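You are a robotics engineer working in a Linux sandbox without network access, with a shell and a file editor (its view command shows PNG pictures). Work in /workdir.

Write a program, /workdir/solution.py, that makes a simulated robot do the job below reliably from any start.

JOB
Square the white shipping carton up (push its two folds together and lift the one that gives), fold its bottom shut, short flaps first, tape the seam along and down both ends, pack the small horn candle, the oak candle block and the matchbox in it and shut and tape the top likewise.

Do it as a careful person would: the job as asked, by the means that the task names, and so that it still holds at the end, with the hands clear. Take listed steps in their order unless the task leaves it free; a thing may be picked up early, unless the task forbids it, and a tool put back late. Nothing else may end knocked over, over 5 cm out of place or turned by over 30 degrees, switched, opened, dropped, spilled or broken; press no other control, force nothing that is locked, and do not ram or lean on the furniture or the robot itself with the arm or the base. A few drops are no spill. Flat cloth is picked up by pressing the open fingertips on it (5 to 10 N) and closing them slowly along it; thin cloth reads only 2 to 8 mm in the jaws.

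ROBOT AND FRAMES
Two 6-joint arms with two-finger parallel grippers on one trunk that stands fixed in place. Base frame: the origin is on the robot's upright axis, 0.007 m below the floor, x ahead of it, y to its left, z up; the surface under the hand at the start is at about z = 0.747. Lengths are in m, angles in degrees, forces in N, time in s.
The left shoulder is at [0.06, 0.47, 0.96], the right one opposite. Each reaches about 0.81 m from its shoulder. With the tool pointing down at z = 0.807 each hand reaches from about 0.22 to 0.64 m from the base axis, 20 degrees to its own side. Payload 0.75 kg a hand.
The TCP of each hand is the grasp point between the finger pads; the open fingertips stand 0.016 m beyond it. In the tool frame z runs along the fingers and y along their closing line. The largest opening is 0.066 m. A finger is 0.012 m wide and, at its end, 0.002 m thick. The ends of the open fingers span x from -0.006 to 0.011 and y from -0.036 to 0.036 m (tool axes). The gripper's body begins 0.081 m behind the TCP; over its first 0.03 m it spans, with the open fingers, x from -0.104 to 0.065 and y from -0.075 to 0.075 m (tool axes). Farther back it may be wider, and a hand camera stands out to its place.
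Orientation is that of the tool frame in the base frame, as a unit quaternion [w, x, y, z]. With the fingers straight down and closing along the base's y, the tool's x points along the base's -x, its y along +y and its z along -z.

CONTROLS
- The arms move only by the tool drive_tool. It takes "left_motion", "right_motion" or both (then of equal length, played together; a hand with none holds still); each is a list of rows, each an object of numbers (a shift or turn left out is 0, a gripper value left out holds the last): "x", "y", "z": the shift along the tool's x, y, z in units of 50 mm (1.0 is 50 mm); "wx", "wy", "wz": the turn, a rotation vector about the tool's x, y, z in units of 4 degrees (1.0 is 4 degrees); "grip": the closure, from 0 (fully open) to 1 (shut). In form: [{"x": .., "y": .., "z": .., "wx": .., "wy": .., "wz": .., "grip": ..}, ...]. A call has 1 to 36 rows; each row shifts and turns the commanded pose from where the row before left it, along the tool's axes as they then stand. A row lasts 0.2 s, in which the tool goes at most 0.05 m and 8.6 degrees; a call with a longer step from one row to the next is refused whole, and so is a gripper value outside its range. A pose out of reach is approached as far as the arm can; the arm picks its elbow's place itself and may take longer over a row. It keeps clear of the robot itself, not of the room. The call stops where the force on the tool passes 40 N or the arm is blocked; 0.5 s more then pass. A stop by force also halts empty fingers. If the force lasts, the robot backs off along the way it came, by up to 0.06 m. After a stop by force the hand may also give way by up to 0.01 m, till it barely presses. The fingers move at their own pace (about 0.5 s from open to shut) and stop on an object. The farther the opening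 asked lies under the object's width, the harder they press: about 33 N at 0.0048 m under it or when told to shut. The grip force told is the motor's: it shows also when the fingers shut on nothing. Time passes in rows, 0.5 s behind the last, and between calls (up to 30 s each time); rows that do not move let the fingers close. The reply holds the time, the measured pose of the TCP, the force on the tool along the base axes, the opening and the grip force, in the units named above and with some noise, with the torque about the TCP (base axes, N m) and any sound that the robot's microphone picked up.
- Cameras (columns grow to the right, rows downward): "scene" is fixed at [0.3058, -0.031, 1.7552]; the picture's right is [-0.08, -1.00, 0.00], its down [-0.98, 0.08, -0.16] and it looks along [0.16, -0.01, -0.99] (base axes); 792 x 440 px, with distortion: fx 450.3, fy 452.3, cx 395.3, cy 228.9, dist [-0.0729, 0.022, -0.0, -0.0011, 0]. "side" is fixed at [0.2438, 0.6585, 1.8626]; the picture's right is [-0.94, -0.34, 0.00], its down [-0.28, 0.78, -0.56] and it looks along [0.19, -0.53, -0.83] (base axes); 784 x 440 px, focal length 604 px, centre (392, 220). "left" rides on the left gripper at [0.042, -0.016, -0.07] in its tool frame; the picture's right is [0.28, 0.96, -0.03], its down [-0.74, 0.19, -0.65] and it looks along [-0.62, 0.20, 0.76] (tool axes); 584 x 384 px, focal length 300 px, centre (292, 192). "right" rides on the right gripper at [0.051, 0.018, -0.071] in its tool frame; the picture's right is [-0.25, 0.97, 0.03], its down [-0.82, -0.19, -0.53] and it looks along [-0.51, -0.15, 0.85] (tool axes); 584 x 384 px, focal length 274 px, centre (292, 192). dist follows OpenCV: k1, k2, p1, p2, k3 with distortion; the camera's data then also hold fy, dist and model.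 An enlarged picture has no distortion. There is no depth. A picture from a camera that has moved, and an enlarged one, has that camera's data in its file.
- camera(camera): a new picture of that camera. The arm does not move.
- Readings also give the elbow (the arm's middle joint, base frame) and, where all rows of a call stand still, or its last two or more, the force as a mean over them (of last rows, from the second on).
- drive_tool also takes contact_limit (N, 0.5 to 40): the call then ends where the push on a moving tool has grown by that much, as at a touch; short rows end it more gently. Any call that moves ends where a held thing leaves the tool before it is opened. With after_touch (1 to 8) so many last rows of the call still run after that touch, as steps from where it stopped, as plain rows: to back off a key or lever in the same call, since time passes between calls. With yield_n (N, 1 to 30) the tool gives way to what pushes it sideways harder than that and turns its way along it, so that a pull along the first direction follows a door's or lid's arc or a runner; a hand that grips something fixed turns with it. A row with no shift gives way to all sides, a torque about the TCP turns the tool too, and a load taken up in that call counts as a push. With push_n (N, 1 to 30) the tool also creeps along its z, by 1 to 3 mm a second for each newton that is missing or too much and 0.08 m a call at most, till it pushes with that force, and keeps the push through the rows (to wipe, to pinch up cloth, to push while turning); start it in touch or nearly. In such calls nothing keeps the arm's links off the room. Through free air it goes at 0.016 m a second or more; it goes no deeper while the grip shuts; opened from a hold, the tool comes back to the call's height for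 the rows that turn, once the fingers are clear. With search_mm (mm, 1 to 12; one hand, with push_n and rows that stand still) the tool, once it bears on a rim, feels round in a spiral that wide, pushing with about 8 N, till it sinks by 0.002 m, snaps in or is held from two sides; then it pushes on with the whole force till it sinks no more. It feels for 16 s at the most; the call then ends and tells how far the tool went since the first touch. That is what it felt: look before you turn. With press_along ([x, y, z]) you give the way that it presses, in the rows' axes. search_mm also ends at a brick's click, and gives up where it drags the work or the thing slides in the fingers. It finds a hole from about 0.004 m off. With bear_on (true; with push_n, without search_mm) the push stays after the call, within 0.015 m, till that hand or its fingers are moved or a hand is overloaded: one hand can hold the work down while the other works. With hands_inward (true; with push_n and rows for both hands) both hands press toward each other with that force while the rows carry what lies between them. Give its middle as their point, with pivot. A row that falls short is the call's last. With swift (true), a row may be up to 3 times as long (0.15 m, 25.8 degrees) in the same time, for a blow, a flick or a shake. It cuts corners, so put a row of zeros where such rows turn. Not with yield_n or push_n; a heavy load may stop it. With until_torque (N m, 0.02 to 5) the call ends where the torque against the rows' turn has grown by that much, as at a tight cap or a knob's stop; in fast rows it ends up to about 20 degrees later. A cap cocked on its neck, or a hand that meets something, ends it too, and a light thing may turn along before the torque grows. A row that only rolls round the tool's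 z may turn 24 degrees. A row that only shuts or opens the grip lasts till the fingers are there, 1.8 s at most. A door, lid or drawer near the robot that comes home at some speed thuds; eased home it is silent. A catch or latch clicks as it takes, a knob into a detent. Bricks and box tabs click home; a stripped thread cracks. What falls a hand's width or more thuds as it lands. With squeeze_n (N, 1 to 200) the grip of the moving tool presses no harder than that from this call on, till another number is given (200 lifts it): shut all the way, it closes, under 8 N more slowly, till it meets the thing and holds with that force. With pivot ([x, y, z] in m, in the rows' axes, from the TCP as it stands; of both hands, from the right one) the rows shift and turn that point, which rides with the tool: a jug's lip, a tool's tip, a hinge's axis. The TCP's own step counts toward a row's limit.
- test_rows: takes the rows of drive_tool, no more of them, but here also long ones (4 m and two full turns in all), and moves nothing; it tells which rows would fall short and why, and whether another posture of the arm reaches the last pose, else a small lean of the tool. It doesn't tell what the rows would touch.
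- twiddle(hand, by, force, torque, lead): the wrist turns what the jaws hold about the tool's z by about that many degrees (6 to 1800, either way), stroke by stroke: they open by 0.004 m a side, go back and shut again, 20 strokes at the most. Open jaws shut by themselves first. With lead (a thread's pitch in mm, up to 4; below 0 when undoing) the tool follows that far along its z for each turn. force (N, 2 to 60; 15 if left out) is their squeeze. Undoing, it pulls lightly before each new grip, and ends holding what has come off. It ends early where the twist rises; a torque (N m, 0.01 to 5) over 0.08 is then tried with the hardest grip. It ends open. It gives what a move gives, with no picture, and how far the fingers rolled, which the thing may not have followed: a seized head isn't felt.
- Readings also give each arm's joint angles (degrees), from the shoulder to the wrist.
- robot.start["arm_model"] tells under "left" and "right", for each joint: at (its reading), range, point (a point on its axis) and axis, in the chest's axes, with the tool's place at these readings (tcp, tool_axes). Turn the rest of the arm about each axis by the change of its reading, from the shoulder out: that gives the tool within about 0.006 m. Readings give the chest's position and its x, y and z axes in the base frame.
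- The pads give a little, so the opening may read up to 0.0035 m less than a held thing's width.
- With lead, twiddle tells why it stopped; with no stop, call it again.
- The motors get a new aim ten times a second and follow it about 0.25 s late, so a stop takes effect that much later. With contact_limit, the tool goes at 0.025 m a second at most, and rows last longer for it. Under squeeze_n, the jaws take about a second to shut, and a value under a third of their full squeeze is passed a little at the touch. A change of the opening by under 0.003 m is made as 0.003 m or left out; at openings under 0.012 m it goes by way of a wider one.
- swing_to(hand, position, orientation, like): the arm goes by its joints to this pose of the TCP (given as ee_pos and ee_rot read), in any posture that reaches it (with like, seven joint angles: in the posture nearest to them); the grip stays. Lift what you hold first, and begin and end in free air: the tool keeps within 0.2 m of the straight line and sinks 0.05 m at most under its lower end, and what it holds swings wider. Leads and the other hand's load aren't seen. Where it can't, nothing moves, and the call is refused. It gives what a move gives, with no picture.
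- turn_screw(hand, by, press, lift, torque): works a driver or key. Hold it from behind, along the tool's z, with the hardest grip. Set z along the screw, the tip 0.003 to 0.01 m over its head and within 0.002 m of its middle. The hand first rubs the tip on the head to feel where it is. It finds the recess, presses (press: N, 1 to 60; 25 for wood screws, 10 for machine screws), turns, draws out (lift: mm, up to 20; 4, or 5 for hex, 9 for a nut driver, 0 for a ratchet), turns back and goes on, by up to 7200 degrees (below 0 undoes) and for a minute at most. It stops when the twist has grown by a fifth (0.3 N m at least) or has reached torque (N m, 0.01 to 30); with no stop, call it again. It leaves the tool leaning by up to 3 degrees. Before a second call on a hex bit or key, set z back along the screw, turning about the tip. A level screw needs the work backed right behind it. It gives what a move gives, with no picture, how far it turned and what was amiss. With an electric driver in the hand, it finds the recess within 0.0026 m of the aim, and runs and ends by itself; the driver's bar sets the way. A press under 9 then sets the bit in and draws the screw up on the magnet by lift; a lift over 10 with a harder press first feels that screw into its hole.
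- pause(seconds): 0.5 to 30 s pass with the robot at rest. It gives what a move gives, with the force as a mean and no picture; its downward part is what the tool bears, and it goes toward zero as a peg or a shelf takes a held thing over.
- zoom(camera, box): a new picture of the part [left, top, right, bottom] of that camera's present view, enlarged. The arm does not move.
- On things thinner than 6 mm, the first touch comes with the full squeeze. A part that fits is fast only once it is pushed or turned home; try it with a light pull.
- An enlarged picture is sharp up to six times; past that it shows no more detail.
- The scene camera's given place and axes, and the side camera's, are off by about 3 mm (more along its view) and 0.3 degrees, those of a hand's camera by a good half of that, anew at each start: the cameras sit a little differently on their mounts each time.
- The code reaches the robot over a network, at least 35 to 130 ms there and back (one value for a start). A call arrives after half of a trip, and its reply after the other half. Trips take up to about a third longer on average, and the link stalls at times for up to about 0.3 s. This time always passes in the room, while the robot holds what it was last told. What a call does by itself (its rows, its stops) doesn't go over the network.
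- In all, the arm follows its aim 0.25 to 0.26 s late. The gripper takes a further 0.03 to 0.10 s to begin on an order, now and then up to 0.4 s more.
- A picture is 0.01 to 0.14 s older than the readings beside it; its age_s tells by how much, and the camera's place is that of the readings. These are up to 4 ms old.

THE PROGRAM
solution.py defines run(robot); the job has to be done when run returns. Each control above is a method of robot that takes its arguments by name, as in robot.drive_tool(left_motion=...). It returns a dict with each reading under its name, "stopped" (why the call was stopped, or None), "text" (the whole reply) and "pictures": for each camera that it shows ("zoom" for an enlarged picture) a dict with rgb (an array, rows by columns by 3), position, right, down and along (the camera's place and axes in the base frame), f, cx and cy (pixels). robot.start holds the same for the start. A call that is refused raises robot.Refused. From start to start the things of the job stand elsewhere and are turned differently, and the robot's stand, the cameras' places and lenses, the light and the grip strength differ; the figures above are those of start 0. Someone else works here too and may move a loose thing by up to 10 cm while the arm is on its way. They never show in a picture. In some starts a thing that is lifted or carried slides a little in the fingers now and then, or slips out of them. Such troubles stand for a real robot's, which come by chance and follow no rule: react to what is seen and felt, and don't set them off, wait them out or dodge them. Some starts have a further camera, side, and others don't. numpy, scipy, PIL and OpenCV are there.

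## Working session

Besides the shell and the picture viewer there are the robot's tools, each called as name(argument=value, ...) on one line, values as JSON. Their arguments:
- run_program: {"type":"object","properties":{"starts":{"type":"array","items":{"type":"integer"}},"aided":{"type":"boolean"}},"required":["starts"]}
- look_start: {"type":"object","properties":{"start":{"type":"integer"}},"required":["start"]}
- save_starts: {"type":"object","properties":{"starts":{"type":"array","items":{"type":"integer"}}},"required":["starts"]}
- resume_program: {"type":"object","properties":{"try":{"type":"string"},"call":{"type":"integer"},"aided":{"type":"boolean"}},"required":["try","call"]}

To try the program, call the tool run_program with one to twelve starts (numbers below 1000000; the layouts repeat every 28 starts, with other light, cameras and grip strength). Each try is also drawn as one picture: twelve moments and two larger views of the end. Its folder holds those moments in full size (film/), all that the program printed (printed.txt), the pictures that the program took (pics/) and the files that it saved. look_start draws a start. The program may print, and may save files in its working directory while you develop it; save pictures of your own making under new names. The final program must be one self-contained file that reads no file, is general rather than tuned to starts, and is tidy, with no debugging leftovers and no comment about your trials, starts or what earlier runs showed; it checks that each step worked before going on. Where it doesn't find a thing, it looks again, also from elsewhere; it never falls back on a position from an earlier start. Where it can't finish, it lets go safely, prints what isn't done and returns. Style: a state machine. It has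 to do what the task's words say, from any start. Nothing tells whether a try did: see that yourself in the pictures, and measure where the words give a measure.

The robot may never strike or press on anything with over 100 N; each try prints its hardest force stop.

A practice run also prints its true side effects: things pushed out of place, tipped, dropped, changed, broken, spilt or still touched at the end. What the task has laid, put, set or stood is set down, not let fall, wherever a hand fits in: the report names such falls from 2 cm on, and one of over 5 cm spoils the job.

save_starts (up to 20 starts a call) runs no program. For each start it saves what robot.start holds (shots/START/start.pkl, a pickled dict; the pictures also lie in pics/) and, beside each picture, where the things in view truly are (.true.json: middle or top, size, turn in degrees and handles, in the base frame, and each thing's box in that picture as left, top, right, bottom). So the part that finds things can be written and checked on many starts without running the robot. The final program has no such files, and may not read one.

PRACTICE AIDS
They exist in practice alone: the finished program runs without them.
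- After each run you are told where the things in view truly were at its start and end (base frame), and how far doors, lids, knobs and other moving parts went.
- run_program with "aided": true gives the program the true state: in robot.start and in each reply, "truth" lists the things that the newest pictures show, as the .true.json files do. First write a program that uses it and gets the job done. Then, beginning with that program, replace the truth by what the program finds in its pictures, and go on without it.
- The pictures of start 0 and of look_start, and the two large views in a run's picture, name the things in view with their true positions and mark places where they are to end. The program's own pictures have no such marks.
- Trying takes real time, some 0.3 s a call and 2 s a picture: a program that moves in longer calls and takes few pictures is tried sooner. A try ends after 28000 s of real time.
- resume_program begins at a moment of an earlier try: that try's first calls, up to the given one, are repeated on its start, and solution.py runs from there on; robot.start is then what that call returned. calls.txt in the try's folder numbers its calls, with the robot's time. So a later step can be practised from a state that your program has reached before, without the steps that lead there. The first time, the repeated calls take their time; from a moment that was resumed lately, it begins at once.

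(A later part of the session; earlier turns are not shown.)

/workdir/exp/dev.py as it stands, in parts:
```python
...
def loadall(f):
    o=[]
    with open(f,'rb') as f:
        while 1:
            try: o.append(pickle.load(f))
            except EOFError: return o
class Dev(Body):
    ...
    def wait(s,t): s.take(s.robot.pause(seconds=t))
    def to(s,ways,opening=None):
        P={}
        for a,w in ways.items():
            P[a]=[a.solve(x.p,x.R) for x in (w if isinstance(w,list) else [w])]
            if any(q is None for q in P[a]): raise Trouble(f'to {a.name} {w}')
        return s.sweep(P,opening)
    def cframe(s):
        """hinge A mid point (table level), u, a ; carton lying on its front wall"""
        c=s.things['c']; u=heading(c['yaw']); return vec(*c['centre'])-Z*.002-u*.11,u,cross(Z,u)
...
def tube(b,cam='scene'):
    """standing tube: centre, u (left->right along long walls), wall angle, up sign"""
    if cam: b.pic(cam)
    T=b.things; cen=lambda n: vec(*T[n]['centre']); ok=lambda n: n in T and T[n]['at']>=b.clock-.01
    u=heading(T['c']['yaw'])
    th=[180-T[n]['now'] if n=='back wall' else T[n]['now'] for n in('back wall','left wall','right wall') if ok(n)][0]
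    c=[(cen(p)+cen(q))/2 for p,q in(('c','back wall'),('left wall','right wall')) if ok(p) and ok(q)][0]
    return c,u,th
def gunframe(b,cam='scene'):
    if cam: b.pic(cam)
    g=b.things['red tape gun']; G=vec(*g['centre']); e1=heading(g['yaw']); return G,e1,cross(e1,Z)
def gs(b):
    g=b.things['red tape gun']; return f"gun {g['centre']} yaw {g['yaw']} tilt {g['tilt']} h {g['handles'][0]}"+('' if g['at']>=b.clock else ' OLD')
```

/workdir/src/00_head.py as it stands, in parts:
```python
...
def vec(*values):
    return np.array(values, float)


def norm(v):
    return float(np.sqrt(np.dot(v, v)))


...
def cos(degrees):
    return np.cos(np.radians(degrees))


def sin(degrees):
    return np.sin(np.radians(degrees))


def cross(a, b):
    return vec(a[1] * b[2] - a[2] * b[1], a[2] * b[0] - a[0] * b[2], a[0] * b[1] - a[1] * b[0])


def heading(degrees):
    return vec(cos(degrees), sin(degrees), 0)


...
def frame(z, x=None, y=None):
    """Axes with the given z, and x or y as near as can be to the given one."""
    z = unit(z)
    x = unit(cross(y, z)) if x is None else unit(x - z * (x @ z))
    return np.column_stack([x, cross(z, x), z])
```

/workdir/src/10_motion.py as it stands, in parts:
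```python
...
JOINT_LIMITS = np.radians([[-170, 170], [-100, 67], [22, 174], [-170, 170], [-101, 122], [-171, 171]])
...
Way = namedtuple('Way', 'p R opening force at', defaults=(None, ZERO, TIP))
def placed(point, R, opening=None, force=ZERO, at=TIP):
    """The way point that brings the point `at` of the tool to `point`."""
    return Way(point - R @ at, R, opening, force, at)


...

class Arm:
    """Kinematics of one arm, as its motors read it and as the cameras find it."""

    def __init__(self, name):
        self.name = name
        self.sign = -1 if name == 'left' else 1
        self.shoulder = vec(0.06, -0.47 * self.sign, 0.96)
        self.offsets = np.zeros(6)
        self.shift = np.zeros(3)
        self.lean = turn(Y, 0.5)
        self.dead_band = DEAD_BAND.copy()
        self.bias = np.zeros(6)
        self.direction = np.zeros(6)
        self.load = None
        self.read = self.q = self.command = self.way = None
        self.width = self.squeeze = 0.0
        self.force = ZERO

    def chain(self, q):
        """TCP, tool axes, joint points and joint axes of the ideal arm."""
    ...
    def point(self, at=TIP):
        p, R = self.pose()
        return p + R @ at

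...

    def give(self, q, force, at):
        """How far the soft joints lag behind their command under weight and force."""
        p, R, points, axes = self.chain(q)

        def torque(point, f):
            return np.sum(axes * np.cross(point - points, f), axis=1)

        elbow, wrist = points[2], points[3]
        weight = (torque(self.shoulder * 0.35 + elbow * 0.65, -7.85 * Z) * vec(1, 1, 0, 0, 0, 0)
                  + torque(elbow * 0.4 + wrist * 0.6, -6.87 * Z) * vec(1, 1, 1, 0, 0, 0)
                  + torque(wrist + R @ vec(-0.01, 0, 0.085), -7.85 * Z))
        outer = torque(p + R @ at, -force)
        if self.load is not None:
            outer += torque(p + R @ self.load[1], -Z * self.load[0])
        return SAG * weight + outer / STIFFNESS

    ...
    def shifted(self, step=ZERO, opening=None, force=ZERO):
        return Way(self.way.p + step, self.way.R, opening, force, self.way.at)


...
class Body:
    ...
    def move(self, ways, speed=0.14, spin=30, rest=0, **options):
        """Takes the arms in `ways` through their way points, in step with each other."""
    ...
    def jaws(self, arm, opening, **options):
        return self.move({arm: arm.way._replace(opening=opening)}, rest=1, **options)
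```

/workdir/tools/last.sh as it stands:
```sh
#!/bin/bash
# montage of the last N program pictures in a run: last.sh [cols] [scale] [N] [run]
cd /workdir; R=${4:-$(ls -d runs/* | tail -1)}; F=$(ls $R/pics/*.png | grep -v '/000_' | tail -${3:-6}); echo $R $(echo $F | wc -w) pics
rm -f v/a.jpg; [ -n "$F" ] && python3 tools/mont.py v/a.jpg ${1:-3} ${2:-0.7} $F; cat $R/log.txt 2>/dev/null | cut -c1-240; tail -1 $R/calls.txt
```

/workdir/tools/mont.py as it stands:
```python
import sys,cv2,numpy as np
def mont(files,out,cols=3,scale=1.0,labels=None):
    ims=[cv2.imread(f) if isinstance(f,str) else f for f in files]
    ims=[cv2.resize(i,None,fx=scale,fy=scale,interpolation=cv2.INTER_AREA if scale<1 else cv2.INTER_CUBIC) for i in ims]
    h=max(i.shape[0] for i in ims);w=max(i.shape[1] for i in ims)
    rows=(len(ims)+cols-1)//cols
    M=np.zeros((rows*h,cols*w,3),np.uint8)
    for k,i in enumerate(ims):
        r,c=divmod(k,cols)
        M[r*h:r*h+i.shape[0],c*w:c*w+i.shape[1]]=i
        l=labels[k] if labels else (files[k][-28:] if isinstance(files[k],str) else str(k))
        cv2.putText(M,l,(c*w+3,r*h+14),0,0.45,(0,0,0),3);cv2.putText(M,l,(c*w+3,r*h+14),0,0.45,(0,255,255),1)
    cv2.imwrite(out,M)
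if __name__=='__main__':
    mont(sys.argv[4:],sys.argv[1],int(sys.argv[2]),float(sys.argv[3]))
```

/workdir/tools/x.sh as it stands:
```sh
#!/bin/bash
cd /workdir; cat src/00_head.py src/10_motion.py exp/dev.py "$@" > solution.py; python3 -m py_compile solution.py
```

run_program(starts=[72], aided=true)

```text
start 72: the program ran to its end; ended at 120 s after 67 calls; force stops 1, the hardest at 46 N; side effects: none; picture: runs/026_start72/film.png
truly, at the start (base frame, m): white shipping carton middle [0.413, -0.042, 0.749], turned -86.0 degrees; small horn candle middle [0.347, 0.204, 0.761], turned 101.0 degrees; white shipping carton inside top [0.369, -0.044, 0.826], turned -86.0 degrees; oak candle block middle [0.468, 0.191, 0.767], turned 91.0 degrees; matchbox middle [0.601, 0.223, 0.758], turned -92.0 degrees; white shipping carton left bottom flap middle [0.326, -0.012, 0.756], turned to 0.0 degrees (shut 90.0, open 0.0); white shipping carton front bottom flap middle [0.325, -0.047, 0.749], turned to 0.0 degrees (shut 90.0, open 0.0); folded blue t-shirt middle [0.407, 0.388, 0.779], turned -87.0 degrees; white shipping carton back bottom flap middle [0.334, -0.197, 0.759], turned to 0.0 degrees (shut 90.0, open 0.0); white shipping carton left wall middle [0.411, -0.007, 0.756], turned to 2.0 degrees (shut 90.0, open 0.0); folded blue t-shirt middle [0.417, 0.392, 0.758], turned -90.0 degrees; white shipping carton back wall middle [0.423, -0.191, 0.759], turned to 178.0 degrees (shut 90.0, open 0.0); white shipping carton left top flap middle [0.496, -0.001, 0.756], turned to 0.0 degrees (shut 90.0, open 0.0); white shipping carton front top flap middle [0.502, -0.036, 0.749], turned to 0.0 degrees (shut 90.0, open 0.0);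 white shipping carton back top flap middle [0.512, -0.185, 0.759], turned to 0.0 degrees (shut 90.0, open 0.0)
truly, at the end (base frame, m): white shipping carton middle [0.413, -0.042, 0.749], turned -86.0 degrees; small horn candle middle [0.347, 0.204, 0.761], turned 101.0 degrees; white shipping carton inside top [0.369, -0.044, 0.826], turned -86.0 degrees; oak candle block middle [0.468, 0.191, 0.767], turned 91.0 degrees; matchbox middle [0.601, 0.223, 0.758], turned -92.0 degrees; red tape gun middle [0.488, -0.47, 0.777], turned 41.0 degrees; folded blue t-shirt middle [0.407, 0.388, 0.779], turned -87.0 degrees; folded blue t-shirt middle [0.417, 0.392, 0.758], turned -90.0 degrees; white shipping carton right wall middle [0.425, -0.226, 0.752], turned to 2.0 degrees (shut 90.0, open 0.0); white shipping carton right top flap middle [0.51, -0.221, 0.752], turned to -0.0 degrees (shut 90.0, open 0.0); white shipping carton back wall middle [0.423, -0.191, 0.759], turned to 178.0 degrees (shut 90.0, open 0.0); white shipping carton back top flap middle [0.512, -0.185, 0.759], turned to 0.0 degrees (shut 90.0, open 0.0); white shipping carton back bottom flap middle [0.334, -0.197, 0.759], turned to 0.0 degrees (shut 90.0, open 0.0); blue t-shirt middle [0.684, 0.384, 0.779], its own corners (two of the hem, then the upper outer ends) [[0.763, 0.391, 0.749], [0.691, 0.381, 0.749], [0.632, 0.482, 0.749], [0.74, 0.309, 0.749]], the middle of its top edge [0.6, 0.405, 0.753], 20% lying open
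truly, parts that move: white shipping carton left bottom flap turns from 90 (shut) to 0 (open) degrees: 0 at the start, 0 to 0 on the way, 0 at the end; white shipping carton front bottom flap turns from 90 (shut) to 0 (open) degrees: 0 at the start, 0 to 0 on the way, 0 at the end; white shipping carton back bottom flap turns from 90 (shut) to 0 (open) degrees: 0 at the start, 0 to 0 on the way, 0 at the end; white shipping carton left wall turns from 90 (shut) to 0 (open) degrees: 2 at the start, 2 to 2 on the way, 2 at the end; white shipping carton back wall turns from 90 (shut) to 0 (open) degrees: 178 at the start, 178 to 178 on the way, 178 at the end; white shipping carton left top flap turns from 90 (shut) to 0 (open) degrees: 0 at the start, 0 to 0 on the way, 0 at the end; white shipping carton front top flap turns from 90 (shut) to 0 (open) degrees: 0 at the start, 0 to 0 on the way, 0 at the end; white shipping carton back top flap turns from 90 (shut) to 0 (open) degrees: 0 at the start, 0 to 0 on the way, 0 at the end
```

```bash
cd /workdir && tools/last.sh 3 0.7 1
```

```text
runs/026_start72 1 pics
[grip -42 13 0] t=9.5 L e=[0 0 0] r=0.4 F=[ 8 -2  4] w=66 R e=[-3  0 -2] r=0.3 F=[0 0 3] w=22 | c=[0.413, -0.042, 0.749] -86 0 lw=2 
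gun [0.469, -0.412, 0.909] yaw 24.0 tilt 19 h [0.396, -0.464, 0.94] 0.022 32.9
gun [0.469, -0.412, 0.902] yaw 24.0 tilt 29 h [0.401, -0.461, 0.948]
gun [0.47, -0.414, 0.777] yaw 23.0 tilt 0 h [0.391, -0.467, 0.777]
[grip -42 26 0] t=27.0 L e=[0 0 0] r=0.4 F=[ 8 -3  4] w=66 R e=[ 0 -1 -1] r=0.2 F=[4 1 4] w=22 | c=[0.413, -0.042, 0.749] -86 0 lw=2 
gun [0.467, -0.415, 0.92] yaw 23.0 tilt 1 h [0.388, -0.468, 0.921] 0.0217 33.1
gun [0.467, -0.415, 0.92] yaw 23.0 tilt 1 h [0.388, -0.468, 0.921]
gun [0.467, -0.415, 0.777] yaw 23.0 tilt 0 h [0.388, -0.468, 0.777]
[grip -42 4 0] t=44.9 L e=[0 0 0] r=0.4 F=[ 7 -3  4] w=66 R e=[-1  0  0] r=0.3 F=[4 1 6] w=22 | c=[0.413, -0.042, 0.749] -86 0 lw=2 
gun [0.465, -0.414, 0.918] yaw 23.0 tilt 1 h [0.386, -0.467, 0.921] 0.0217 32.8
gun [0.465, -0.414, 0.918] yaw 23.0 tilt 2 h [0.386, -0.467, 0.921]
gun [0.467, -0.415, 0.777] yaw 23.0 tilt 0 h [0.388, -0.467, 0.777]
[grip -33 14 20] t=64.1 L e=[0 0 0] r=0.4 F=[ 9 -2  3] w=66 R e=[-2 -1 -2] r=0.5 F=[-5 -2  4] w=22 | c=[0.413, -0.042, 0.749] -86 0 lw=2 
STOPPED 67.8 stopped in row 13 (right hand): the held thing left the tool; the commanded pose is now the measured one
gun [0.469, -0.466, 0.777] yaw 38.0 tilt 0 h [0.407, -0.538, 0.777] 0.0 25.8
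gun [0.469, -0.466, 0.777] yaw 38.0 tilt 0 h [0.407, -0.538, 0.777]
STOPPED 77.2 stopped in row 13 (right hand): the force on the tool passed its limit at 46 N (the readings are from after the stop); the commanded pose is now the measured one
gun [0.494, -0.471, 0.777] yaw 40.0 tilt 0 h [0.433, -0.544, 0.777]
[grip -33 18 32] t=86.9 L e=[0 1 1] r=0.3 F=[ 5 -2  3] w=66 R e=[-2 -1 -1] r=0.1 F=[-3  3  3] w=22 | c=[0.413, -0.042, 0.749] -86 0 lw=2? 
gun [0.491, -0.47, 0.92] yaw 40.0 tilt 1 h [0.43, -0.543, 0.921] 0.0217 32.9
gun [0.491, -0.47, 0.92] yaw 40.0 tilt 1 h [0.43, -0.543, 0.921]
gun [0.491, -0.471, 0.777] yaw 40.0 tilt 0 h [0.43, -0.544, 0.777]
[grip -26 7 25] t=105.7 L e=[0 1 1] r=0.3 F=[ 6 -1  2] w=66 R e=[0 0 2] r=0.4 F=[0 0 3] w=22 | c=[0.413, -0.042, 0.749] -86 0 lw=2? 
gun [0.487, -0.47, 0.916] yaw 40.0 tilt 2 h [0.427, -0.544, 0.919] 0.0217 33.2
gun [0.487, -0.47, 0.916] yaw 40.0 tilt 2 h [0.427, -0.544, 0.919]
gun [0.488, -0.47, 0.777] yaw 41.0 tilt 0 h [0.429, -0.544, 0.777]
67 120.0 s drive_tool
```

```bash
cd /workdir
python3 - <<'E'
p='src/10_motion.py'; s=open(p).read()
s=s.replace('''class Arm:
''','''def hand_balls(opening):
    """Balls (x, y, z, radius in the tool frame) that fill the gripper."""
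    finger = [(5, 1, 12, 5), (4, 4, 1, 8), (-4, 7, -14, 9), (8, 7, -14, 9), (-12, 10, -30, 11), (9, 10, -30, 11),
              (-19, 12, -45, 12), (15, 12, -45, 12), (-12, 14, -62, 12), (8, 14, -62, 12)]
    balls = [(x, side * (y + 500 * opening), z, r) for x, y, z, r in finger for side in (-1, 1)]
    balls += [(x, y, -85, 15) for x in (-12, 4) for y in (-63, -42, 42, 63)]
    balls += [(x, y, -85, 15) for x in (-22, 15) for y in (-20, 0, 20)]
    balls += [(x, y, z, 18) for x, z in ((-78, -118), (-97, -110)) for y in (-11, 11)]
    balls += [(-55, 0, -120, 15), (53, -16, -80, 14), (53, 16, -80, 14), (-10, 0, -115, 32), (0, 0, -155, 36),
              (0, 0, -200, 40)]
    return np.array(balls) / 1000


class Arm:
''')
s=s.replace('''    def give(self''','''    def balls(self, q, opening=None):
        """Balls that fill the arm, and last what it holds, in the base frame."""
        p, R, points, _ = self.chain(q + self.offsets)
        local = np.vstack([hand_balls(self.width if opening is None else opening), self.held])
        t = np.linspace(0.15, 1, 7)[:, None]
        links = np.vstack([points[0] * (1 - t) + points[2] * t, points[3] * (1 - t) + points[2] * t])
        centres = (np.vstack([links, p + local[:, :3] @ R.T]) - self.shoulder) @ self.lean.T
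        return centres + self.shoulder + self.shift, np.r_[np.full(14, 0.04), local[:, 3]]

    def give(self''')
s=s.replace("        self.load = None\n","        self.load = None\n        self.held = np.zeros((0, 4))\n")
open(p,'w').write(s)
p='exp/dev.py'; s=open(p).read()
s+='''
def gap(A,B): return (np.linalg.norm(A[0][:,None]-B[0][None],axis=2)-A[1][:,None]-B[1][None]).min()
def platgap(A):
    d=A[0][7:][:,[0,2]]-[.168,.828]; return (np.linalg.norm(np.maximum(d,0),axis=1)+np.minimum(d.max(1),0)-A[1][7:]).min()
import os
if os.environ.get('DRY'):
    print=builtins.print; Real=Dev
    class Dev(Real):
        def __init__(s,robot,layout=None,resume=None):
            s.left,s.right=s.arms=Arm('left'),Arm('right'); s.worst=[9,9,9,9]
            L=[e for f in glob.glob(f'/workdir/runs/{resume or "025"}*/state.pkl') for e in loadall(f) if e[0]<=float(os.environ['DRY'])]
            for a,d in zip(s.arms,L[-1][1]): a.__dict__.update(d); a.way=Way(*a.way)
            s.mem=L[-1][2]; s.things=L[-1][3]; s.clock=-1; s.reply={'text':''}
            s.things.setdefault('red tape gun',dict(centre=[.469,-.413,.777],yaw=24.,tilt=0,handles=[[0,0,0]],at=0))
        def play(s,steps,**o):
            for i in range(len(next(iter(steps.values())))):
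                for a,st in steps.items():
                    a.q,a.way=st[i]; a.read=a.q
                    if a.way.opening is not None: a.width=a.way.opening
                B=[a.balls(a.q) for a in s.arms]
                s.worst=np.minimum(s.worst,[gap(*B),min(map(platgap,B)),min((c[:,2]-r).min() for c,r in B)-.747,min(np.degrees(np.minimum(a.q-JOINT_LIMITS[:,0],JOINT_LIMITS[:,1]-a.q)).min() for a in steps)/1e3])
            return True
        def show(s,tag=''):
            if os.environ.get('V') or min(s.worst[:2])<.012 or s.worst[3]<.006: print(f'[{tag}] arm/plat/table/limit',np.round(np.array(s.worst)*1e3),*[np.degrees(a.q).round() for a in s.arms])
            s.worst=[9,9,9,9]
        def pic(s,*a,**k): pass
        zoom=wait=settle=save=pic
'''
open(p,'w').write(s)
open('tools/x.sh','w').write('''#!/bin/bash
# x.sh exp/fN.py [robot time of the resumed state]: build solution.py and dry-run it (prints only tight clearances; V=1 all)
cd /workdir; cat src/00_head.py src/10_motion.py exp/dev.py $1 > solution.py; cd /tmp; DRY=${2:-99999} python3 -c "
import runpy; runpy.run_path('/workdir/solution.py')['run'](None)" | tail -${N:-25} | cut -c1-200
''')
E
cat > exp/f12.py <<'E'
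ROL=vec(-.1795,-.034,.011)
def main(robot):
    b=Dev(robot,16); L,Rr=b.arms; T=vec(.004,0,.016)
    O,u,a=b.cframe(); RL=frame(-Z*cos(40)+heading(-50)*sin(40),x=-Z); PL=O+u*.17-a*.04+Z*.013
    b.to({L:placed(PL+Z*.05,RL,at=T),Rr:Way(vec(.42,-.44,.99),frame(-Z,y=Y))}); b.move({L:[placed(PL+Z*.005,RL,at=T),placed(PL+Z*.003,RL,at=T,force=-Z*12)]})
    G,e1,e2=gunframe(b)
    P=G-e1*.042+e2*.017-Z*.005; R=frame(-Z,x=-e1)
    b.to({Rr:placed(P+Z*.1,R,at=T)},.05); b.move({Rr:placed(P,R,at=T)},speed=.08); b.jaws(Rr,0); b.show('grip'); Rr.load=(4.5,vec(-.058,.012,.011))
    b.move({Rr:Rr.shifted(Z*.15)},speed=.06); b.pic('scene'); print(gs(b)); b.show('lifted')
    s=-X
    def w(x,h,th,F=0): return placed(vec(x,-.21,.760+.012+h),frame(Y,x=Z*cos(th)-s*sin(th)),force=-Z*F,at=ROL)
    def look(tag):
        b.zoom('side',Rr.point(ROL),.13); b.zoom('scene',Rr.point(ROL),.2); b.show(tag); print('   ',gs(b),(Rr.point(vec(.004+.052,0,.011))).round(3))
    b.move({Rr:[w(.55,.15,-80),w(.52,.04,-30)]}); look('above')
    b.move({Rr:[w(.52,0,-30),w(.52,0,-30,5)]},speed=.04); b.show('down')
    b.move({Rr:w(.44,0,-30,5)},speed=.04); look('rolled')
    b.move({Rr:w(.41,.03,-30)},speed=.04); look('lifted')
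    b.move({Rr:[w(.39,0,-30),w(.37,0,-30,5)]},speed=.04); b.show('down')
    b.move({Rr:w(.37,0,10,5)},speed=.06); look('10')
    b.move({Rr:w(.37,0,45,5)},speed=.06); look('45')
    b.move({Rr:w(.35,.04,45)},speed=.04); look('off')
E
tools/x.sh exp/f12.py 5
```

```text
gun [0.469, -0.413, 0.777] yaw 24.0 tilt 0 h [0.39, -0.467, 0.777]
    gun [0.469, -0.413, 0.777] yaw 24.0 tilt 0 h [0.39, -0.467, 0.777] [ 0.432 -0.21   1.033]
    gun [0.469, -0.413, 0.777] yaw 24.0 tilt 0 h [0.39, -0.467, 0.777] [ 0.352 -0.21   0.993]
    gun [0.469, -0.413, 0.777] yaw 24.0 tilt 0 h [0.39, -0.467, 0.777] [ 0.322 -0.21   1.023]
    gun [0.469, -0.413, 0.777] yaw 24.0 tilt 0 h [0.39, -0.467, 0.777] [ 0.444 -0.21   0.998]
    gun [0.469, -0.413, 0.777] yaw 24.0 tilt 0 h [0.39, -0.467, 0.777] [ 0.561 -0.21   0.914]
    gun [0.469, -0.413, 0.777] yaw 24.0 tilt 0 h [0.39, -0.467, 0.777] [ 0.541 -0.21   0.954]
```

run_program(starts=[72], aided=true)

```text
start 72: the program ran to its end; ended at 37 s after 30 calls; force stops 0; side effects: order box left is still touched; order box back bottom is still touched; order gun is still touched; picture: runs/027_start72/film.png
truly, at the start (base frame, m): white shipping carton middle [0.413, -0.042, 0.749], turned -86.0 degrees; small horn candle middle [0.347, 0.204, 0.761], turned 101.0 degrees; white shipping carton inside top [0.369, -0.044, 0.826], turned -86.0 degrees; oak candle block middle [0.468, 0.191, 0.767], turned 91.0 degrees; matchbox middle [0.601, 0.223, 0.758], turned -92.0 degrees; white shipping carton left bottom flap middle [0.326, -0.012, 0.756], turned to 0.0 degrees (shut 90.0, open 0.0); white shipping carton front bottom flap middle [0.325, -0.047, 0.749], turned to 0.0 degrees (shut 90.0, open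 0.0); folded blue t-shirt middle [0.407, 0.388, 0.779], turned -87.0 degrees; white shipping carton back bottom flap middle [0.334, -0.197, 0.759], turned to 0.0 degrees (shut 90.0, open 0.0); white shipping carton left wall middle [0.411, -0.007, 0.756], turned to 2.0 degrees (shut 90.0, open 0.0); folded blue t-shirt middle [0.417, 0.392, 0.758], turned -90.0 degrees; white shipping carton back wall middle [0.423, -0.191, 0.759], turned to 178.0 degrees (shut 90.0, open 0.0); white shipping carton left top flap middle [0.496, -0.001, 0.756], turned to 0.0 degrees (shut 90.0, open 0.0); white shipping carton front top flap middle [0.502, -0.036, 0.749], turned to 0.0 degrees (shut 90.0, open 0.0); white shipping carton back top flap middle [0.512, -0.185, 0.759], turned to 0.0 degrees (shut 90.0, open 0.0)
truly, at the end (base frame, m): white shipping carton middle [0.414, -0.043, 0.749], turned -86.0 degrees; small horn candle middle [0.347, 0.204, 0.761], turned 101.0 degrees; white shipping carton inside top [0.37, -0.046, 0.826], turned -86.0 degrees; oak candle block middle [0.468, 0.191, 0.767], turned 91.0 degrees; matchbox middle [0.601, 0.223, 0.758], turned -92.0 degrees; red tape gun middle [0.483, -0.209, 0.87], turned -179.0 degrees; white shipping carton front bottom flap middle [0.326, -0.049, 0.749], turned to 0.1 degrees (shut 90.0, open 0.0); white shipping carton left bottom flap middle [0.327, -0.014, 0.756], turned to 0.0 degrees (shut 90.0, open 0.0); white shipping carton left wall middle [0.412, -0.008, 0.756], turned to 2.0 degrees (shut 90.0, open 0.0); white shipping carton back bottom flap middle [0.335, -0.198, 0.758], turned to 0.5 degrees (shut 90.0, open 0.0); white shipping carton back wall middle [0.424, -0.193, 0.759], turned to 178.0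 degrees (shut 90.0, open 0.0); white shipping carton front top flap middle [0.503, -0.037, 0.749], turned to 0.0 degrees (shut 90.0, open 0.0); white shipping carton back top flap middle [0.513, -0.187, 0.758], turned to 0.5 degrees (shut 90.0, open 0.0); white shipping carton left top flap middle [0.497, -0.003, 0.756], turned to 0.0 degrees (shut 90.0, open 0.0); carton leaflet middle [0.8, -0.091, 0.88], turned -102.0 degrees
truly, parts that move: white shipping carton left bottom flap turns from 90 (shut) to 0 (open) degrees: 0 at the start, 0 to 0 on the way, 0 at the end; white shipping carton front bottom flap turns from 90 (shut) to 0 (open) degrees: 0 at the start, 0 to 0.1 on the way, 0.1 at the end; white shipping carton back bottom flap turns from 90 (shut) to 0 (open) degrees: 0 at the start, 0 to 0.5 on the way, 0.5 at the end; white shipping carton left wall turns from 90 (shut) to 0 (open) degrees: 2 at the start, 2 to 2 on the way, 2 at the end; white shipping carton back wall turns from 90 (shut) to 0 (open) degrees: 178 at the start, 178 to 178 on the way, 178 at the end; white shipping carton left top flap turns from 90 (shut) to 0 (open) degrees: 0 at the start, 0 to 0 on the way, 0 at the end; white shipping carton front top flap turns from 90 (shut) to 0 (open) degrees: 0 at the start, 0 to 0 on the way, 0 at the end; white shipping carton back top flap turns from 90 (shut) to 0 (open) degrees: 0 at the start, 0 to 0.5 on the way, 0.5 at the end
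```

```bash
cd /workdir && tools/last.sh 4 0.6 12
```

```text
runs/027_start72 12 pics
[grip] t=11.2 L e=[ 1 -1  1] r=0.3 F=[-1  4 14] w=66 R e=[-2 -1  0] r=0.1 F=[2 0 3] w=22 | c=[0.414, -0.043, 0.749] -86 0 lw=2 
gun [0.469, -0.413, 0.923] yaw 24.0 tilt 1 h [0.391, -0.467, 0.924]
[lifted] t=14.4 L e=[ 1 -1  1] r=0.3 F=[-2  4 15] w=66 R e=[-1 -1 -3] r=0.5 F=[  1   0 -10] w=22 | c=[0.414, -0.043, 0.749] -86 0 lw=2 
[above] t=20.0 L e=[ 1 -1  1] r=0.4 F=[-3  5 14] w=66 R e=[-1  0  2] r=0.3 F=[-10   0  -2] w=22 | c=[0.414, -0.043, 0.749] -86 0 lw=2 
    gun [0.494, -0.21, 0.959] yaw 2.0 tilt 91 h [0.432, -0.211, 1.032] [ 0.431 -0.21   1.035]
[down] t=22.3 L e=[ 1 -1  1] r=0.4 F=[-1  4 14] w=66 R e=[0 0 2] r=0.4 F=[-6 -1  6] w=22 | c=[0.414, -0.043, 0.749] -86 0 lw=2 
[rolled] t=24.8 L e=[ 1 -1  1] r=0.4 F=[-2  4 14] w=66 R e=[ 2 -1  2] r=0.7 F=[ 7  0 -3] w=22 | c=[0.414, -0.043, 0.749] -86 0 lw=2 
    gun [0.416, -0.211, 0.92] yaw 1.0 tilt 90 h [0.354, -0.212, 0.992] [ 0.353 -0.211  0.994]
[lifted] t=26.8 L e=[ 1 -1  1] r=0.4 F=[-2  4 14] w=66 R e=[ 0  0 -1] r=0.3 F=[  8   0 -11] w=22 | c=[0.414, -0.043, 0.749] -86 0 lw=2 
    gun [0.384, -0.21, 0.946] yaw 2.0 tilt 91 h [0.323, -0.211, 1.019] [ 0.322 -0.21   1.022]
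[down] t=29.2 L e=[ 1 -1  1] r=0.4 F=[-2  4 14] w=66 R e=[ 2 -2  2] r=1.0 F=[ 5  0 -4] w=22 | c=[0.414, -0.043, 0.749] -86 0 lw=2 
[10] t=32.0 L e=[ 1 -1  1] r=0.4 F=[-3  4 14] w=66 R e=[2 0 3] r=0.8 F=[-7  0  8] w=22 | c=[0.414, -0.043, 0.749] -86 0 lw=2 
    gun [0.446, -0.209, 0.903] yaw 175.0 tilt 91 h [0.446, -0.211, 0.998] [ 0.446 -0.211  1.001]
[45] t=34.7 L e=[ 1 -1  1] r=0.4 F=[-2  3 14] w=66 R e=[ 2  2 12] r=1.8 F=[-11  -3  14] w=22 | c=[0.414, -0.043, 0.75] -86 0 lw=2 
    gun [0.506, -0.208, 0.846] yaw -179.0 tilt 90 h [0.56, -0.208, 0.925] [ 0.562 -0.209  0.928]
[off] t=36.6 L e=[ 1 -1  1] r=0.4 F=[-2  4 15] w=66 R e=[ 0  1 -4] r=0.1 F=[ 10   1 -13] w=22 | c=[0.414, -0.043, 0.749] -86 0 lw=2 
    gun [0.483, -0.209, 0.87] yaw -179.0 tilt 89 h [0.538, -0.208, 0.948] [ 0.54  -0.209  0.951]
30 36.7 s zoom
```

View /workdir/v/a.jpg

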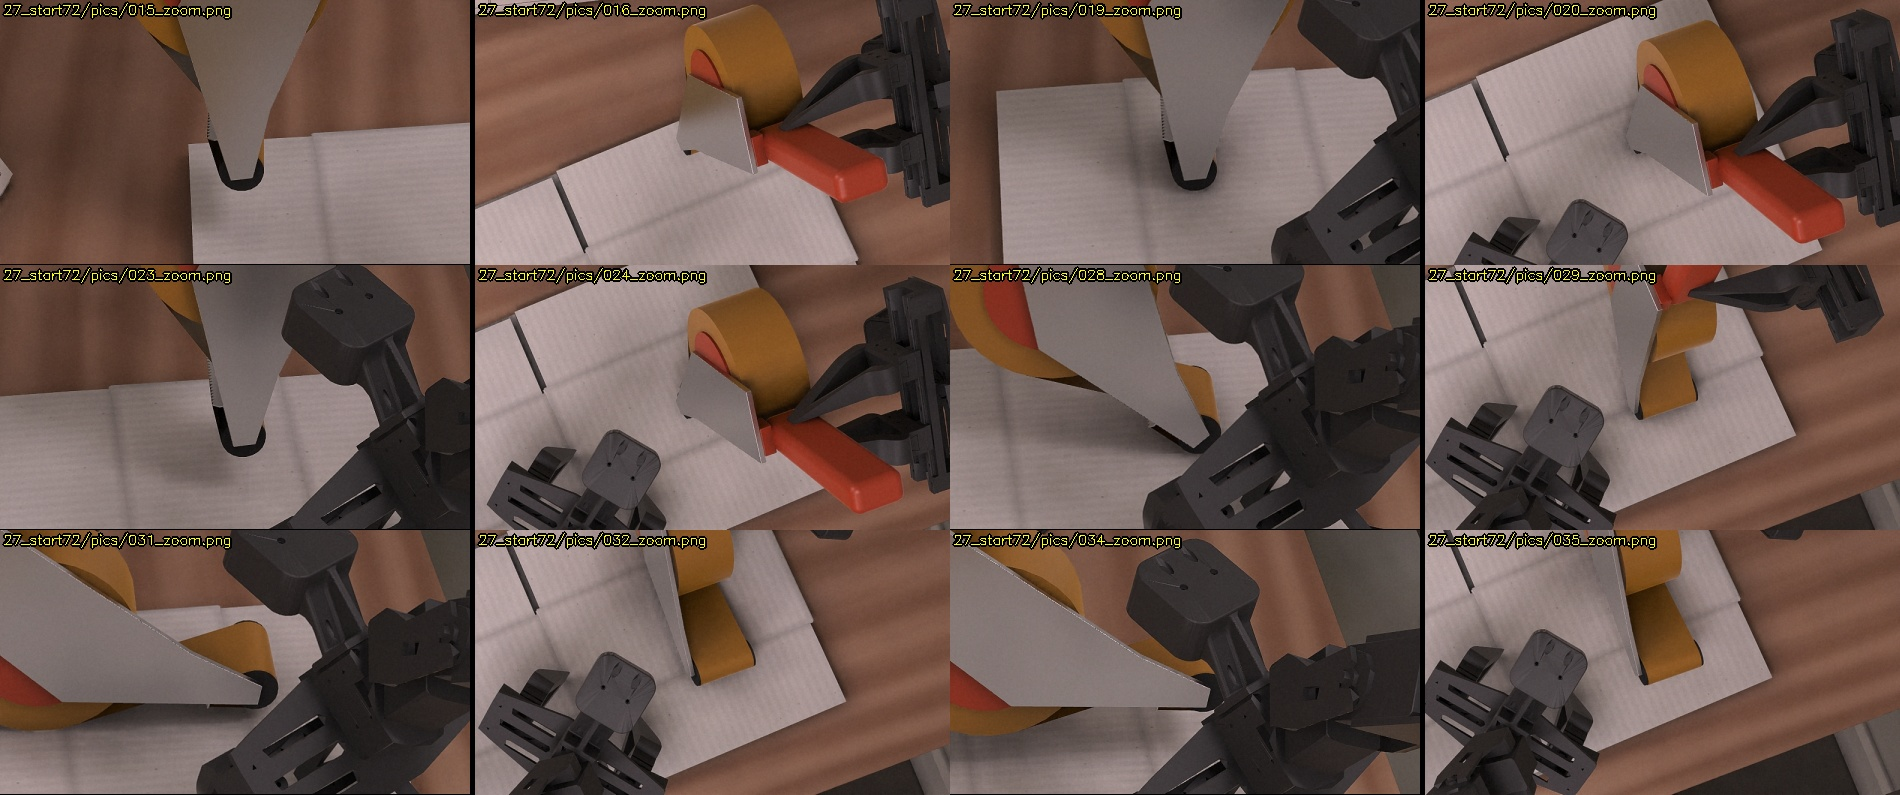

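```bash
cd /workdir
cat > exp/f8.py <<'E'
def main(robot):
    b=Dev(robot,resume='022'); L,Rr=b.arms; L.bias*=0; Rr.bias*=0; b.show('start')
    c,u,th=tube(b); a=cross(Z,u); T=vec(.005,0,.016)
    def ways(f,r=.06,up=0,out=0,F=0):
        W={}
        for h in b.arms:
            o=a*h.sign; H=c+o*.075+Z*.0505+u*h.sign*(np.interp(f,[0,25,60,90],[-.01,0,0.002,.008])+out); d=Z*cos(f)-o*sin(f); n=o*cos(f)+Z*sin(f)
            W[h]=placed(H+d*r+n*.004+o*.006*cos(f)+Z*up,frame(-Z*cos(43)-u*h.sign*sin(43),x=-a),0,at=T,force=-n*F)
        return W
    def seq(fs,**k): return {h:[ways(f,**k)[h] for f in fs] for h in b.arms}
    b.move(ways(-15,up=.05,out=.03)); b.move(ways(-15)); b.pic('scene'); b.show('pre')
    b.move(ways(-3),speed=.04); b.show('touch')
    for f in(10,20,30,45,60,75,90): 
        b.move(seq([f-5,f],F=5),speed=.05); b.show(f'f{f}')
        if f in(30,90): b.zoom('scene',c,.25)
    b.wait(15)
    b.move(seq([70,50,30],out=.005),speed=.05); b.show('rel')
    b.move(ways(30,up=.05,out=.1)); b.zoom('scene',c,.25); b.show('end')
E
tools/x.sh exp/f8.py
```

```text
(no output)
```

resume_program(try="022_start72", call=164, aided=true)

```text
start 72: the program ran to its end; ended at 390 s after 19 calls; force stops 0; side effects: none; picture: runs/028_start72/film.png
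truly, at the start (base frame, m): white shipping carton middle [0.413, -0.042, 0.749], turned -86.0 degrees; small horn candle middle [0.347, 0.204, 0.761], turned 101.0 degrees; white shipping carton inside top [0.369, -0.044, 0.826], turned -86.0 degrees; oak candle block middle [0.468, 0.191, 0.767], turned 91.0 degrees; matchbox middle [0.601, 0.223, 0.758], turned -92.0 degrees; white shipping carton left bottom flap middle [0.326, -0.012, 0.756], turned to 0.0 degrees (shut 90.0, open 0.0); white shipping carton front bottom flap middle [0.325, -0.047, 0.749], turned to 0.0 degrees (shut 90.0, open 0.0); folded blue t-shirt middle [0.407, 0.388, 0.779], turned -87.0 degrees; white shipping carton back bottom flap middle [0.334, -0.197, 0.759], turned to 0.0 degrees (shut 90.0, open 0.0); white shipping carton left wall middle [0.411, -0.007, 0.756], turned to 2.0 degrees (shut 90.0, open 0.0); folded blue t-shirt middle [0.417, 0.392, 0.758], turned -90.0 degrees; white shipping carton back wall middle [0.423, -0.191, 0.759], turned to 178.0 degrees (shut 90.0, open 0.0); white shipping carton left top flap middle [0.496, -0.001, 0.756], turned to 0.0 degrees (shut 90.0, open 0.0); white shipping carton front top flap middle [0.502, -0.036, 0.749], turned to 0.0 degrees (shut 90.0, open 0.0); white shipping carton back top flap middle [0.512, -0.185, 0.759], turned to 0.0 degrees (shut 90.0, open 0.0)
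truly, at the end (base frame, m): white shipping carton middle [0.262, -0.009, 0.874], turned -129.0 degrees; small horn candle middle [0.347, 0.204, 0.761], turned 101.0 degrees; white shipping carton inside top [0.322, -0.057, 0.919], turned -129.0 degrees; oak candle block middle [0.468, 0.191, 0.767], turned 91.0 degrees; matchbox middle [0.601, 0.223, 0.758], turned -92.0 degrees; white shipping carton front bottom flap middle [0.278, -0.022, 0.957], turned to 31.7 degrees (shut 90.0, open 0.0); white shipping carton back bottom flap middle [0.38, -0.095, 0.962], turned to 10.7 degrees (shut 90.0, open 0.0); white shipping carton left bottom flap middle [0.371, 0.002, 0.921], turned to 89.7 degrees (shut 90.0, open 0.0); white shipping carton left wall middle [0.394, 0.033, 0.874], turned to 92.4 degrees (shut 90.0, open 0.0); white shipping carton back wall middle [0.386, -0.1, 0.874], turned to 87.6 degrees (shut 90.0, open 0.0); white shipping carton right bottom flap middle [0.277, -0.111, 0.921], turned to 89.8 degrees (shut 90.0, open 0.0); white shipping carton left top flap middle [0.394, 0.033, 0.789], turned to -1.1 degrees (shut 90.0, open 0.0); white shipping carton right wall middle [0.254, -0.142, 0.874], turned to 92.4 degrees (shut 90.0, open 0.0); white shipping carton front top flap middle [0.262, -0.01, 0.785], turned to 1.0 degrees (shut 90.0, open 0.0); white shipping carton back top flap middle [0.386, -0.1, 0.785], turned to -0.5 degrees (shut 90.0, open 0.0); white shipping carton right top flap middle [0.255, -0.142, 0.789], turned to 0.9 degrees (shut 90.0, open 0.0)
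truly, parts that move: white shipping carton left bottom flap turns from 90 (shut) to 0 (open) degrees: 0 at the start, 0 to 90 on the way, 89.7 at the end; white shipping carton front bottom flap turns from 90 (shut) to 0 (open) degrees: 0 at the start, -0.4 to 59.7 on the way, 31.7 at the end; white shipping carton back bottom flap turns from 90 (shut) to 0 (open) degrees: 0 at the start, 0 to 28.5 on the way, 10.7 at the end; white shipping carton left wall turns from 90 (shut) to 0 (open) degrees: 2 at the start, 2 to 92.4 on the way, 92.4 at the end; white shipping carton back wall turns from 90 (shut) to 0 (open) degrees: 178 at the start, 87.6 to 178 on the way, 87.6 at the end; white shipping carton left top flap turns from 90 (shut) to 0 (open) degrees: 0 at the start, -1.1 to 0 on the way, -1.1 at the end; white shipping carton front top flap turns from 90 (shut) to 0 (open) degrees: 0 at the start, -0.3 to 4.8 on the way, 1 at the end; white shipping carton back top flap turns from 90 (shut) to 0 (open) degrees: 0 at the start, -1.2 to 1.8 on the way, -0.5 at the end
```

```bash
cd /workdir && tools/last.sh 3 0.6 3
```

```text
runs/028_start72 3 pics
[start] t=358.6 L e=[ 0  1 -4] r=0.5 F=[-8  8 -6] w=0 R e=[-2 -1  1] r=0.5 F=[ 0  1 -4] w=0 | c=[0.32, -0.052, 0.874] -86 90 btf=2 lbf=90 ltf=-1 lw=88 rbf=90 
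[pre] t=361.7 L e=[-2  1 -1] r=0.3 F=[-6 10 -1] w=0 R e=[-1  0  4] r=0.2 F=[1 0 3] w=0 | c=[0.32, -0.052, 0.874] -86 90 btf=2 lbf=90 ltf=-1 lw=88 rbf=90 
[touch] t=362.7 L e=[-4 -2 -2] r=0.7 F=[-9 11 -1] w=0 R e=[ 5 -3 -2] r=0.4 F=[16 10  2] w=0 | c=[0.324, -0.052, 0.874] -87 90 bbf=2 btf=2 fbf=2 lbf=90 ltf=-1 lw=88 rbf=90 
[f10] t=363.9 L e=[ 1  0 -2] r=0.1 F=[-13  10  -2] w=0 R e=[ 3 -2 -2] r=0.3 F=[18  8  2] w=0 | c=[0.323, -0.042, 0.874] -95 90 bbf=11 fbf=14 lbf=90 ltf=-1 lw=92 rbf=90 
[f20] t=364.9 L e=[-5 -2 -2] r=0.7 F=[-13   9  -1] w=0 R e=[ 6 -3 -2] r=0.7 F=[17  7  2] w=0 | c=[0.319, -0.039, 0.874] -97 90 bbf=14 fbf=20 lbf=90 ltf=-1 lw=92 rbf=90 
[f30] t=365.8 L e=[-10  -4  -1] r=1.2 F=[-14  10   1] w=0 R e=[ 8 -5  0] r=0.8 F=[15  6  2] w=0 | c=[0.319, -0.039, 0.874] -97 90 bbf=21 fbf=26 lbf=90 ltf=-1 lw=92 rbf=90 
[f45] t=367.1 L e=[-4  0  0] r=0.4 F=[-11   9   4] w=0 R e=[12 -9 -1] r=1.2 F=[16  7  3] w=0 | c=[0.312, -0.038, 0.874] -97 90 bbf=28 btf=-1 fbf=50 ftf=5 lbf=90 ltf=-1 lw=92 rbf=90 
[f60] t=368.3 L e=[ 7  8 -6] r=1.3 F=[-8  8  2] w=0 R e=[ -4   1 -11] r=1.8 F=[10  8  0] w=0 | c=[0.263, -0.003, 0.874] -124 90 bbf=11 btf=-1 fbf=43 ftf=1 lbf=90 ltf=-1 lw=92 rbf=90 
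[f75] t=369.5 L e=[ 3  4 -3] r=0.6 F=[ 0 -1  6] w=0 R e=[ -1  -2 -11] r=1.5 F=[12  7 -1] w=0 | c=[0.26, 0.0, 0.874] -125 90 bbf=11 fbf=51 ftf=1 lbf=90 ltf=-1 lw=92 rbf=90 
[f90] t=370.7 L e=[ 2  2 -1] r=0.4 F=[ 2 -2  8] w=0 R e=[ 1 -3 -6] r=0.8 F=[ 0 -1  2] w=0 | c=[0.259, 0.0, 0.874] -125 90 bbf=11 fbf=60 ftf=2 lbf=90 ltf=-1 lw=92 rbf=90 
[rel] t=388.7 L e=[-1  1 -1] r=0.3 F=[  9 -11   0] w=0 R e=[ 1 -1  0] r=0.2 F=[-11  -7  -2] w=0 | c=[0.262, -0.009, 0.874] -129 90 bbf=11 fbf=32 ftf=1 lbf=90 ltf=-1 lw=92 rbf=90 
[end] t=390.1 L e=[ 0 -1 -3] r=0.3 F=[ 7 -8  1] w=0 R e=[ 3 -3  1] r=0.2 F=[11  6  2] w=0 | c=[0.262, -0.009, 0.874] -129 90 bbf=11 fbf=32 ftf=1 lbf=90 ltf=-1 lw=92 rbf=90 
183 390.1 s zoom
```

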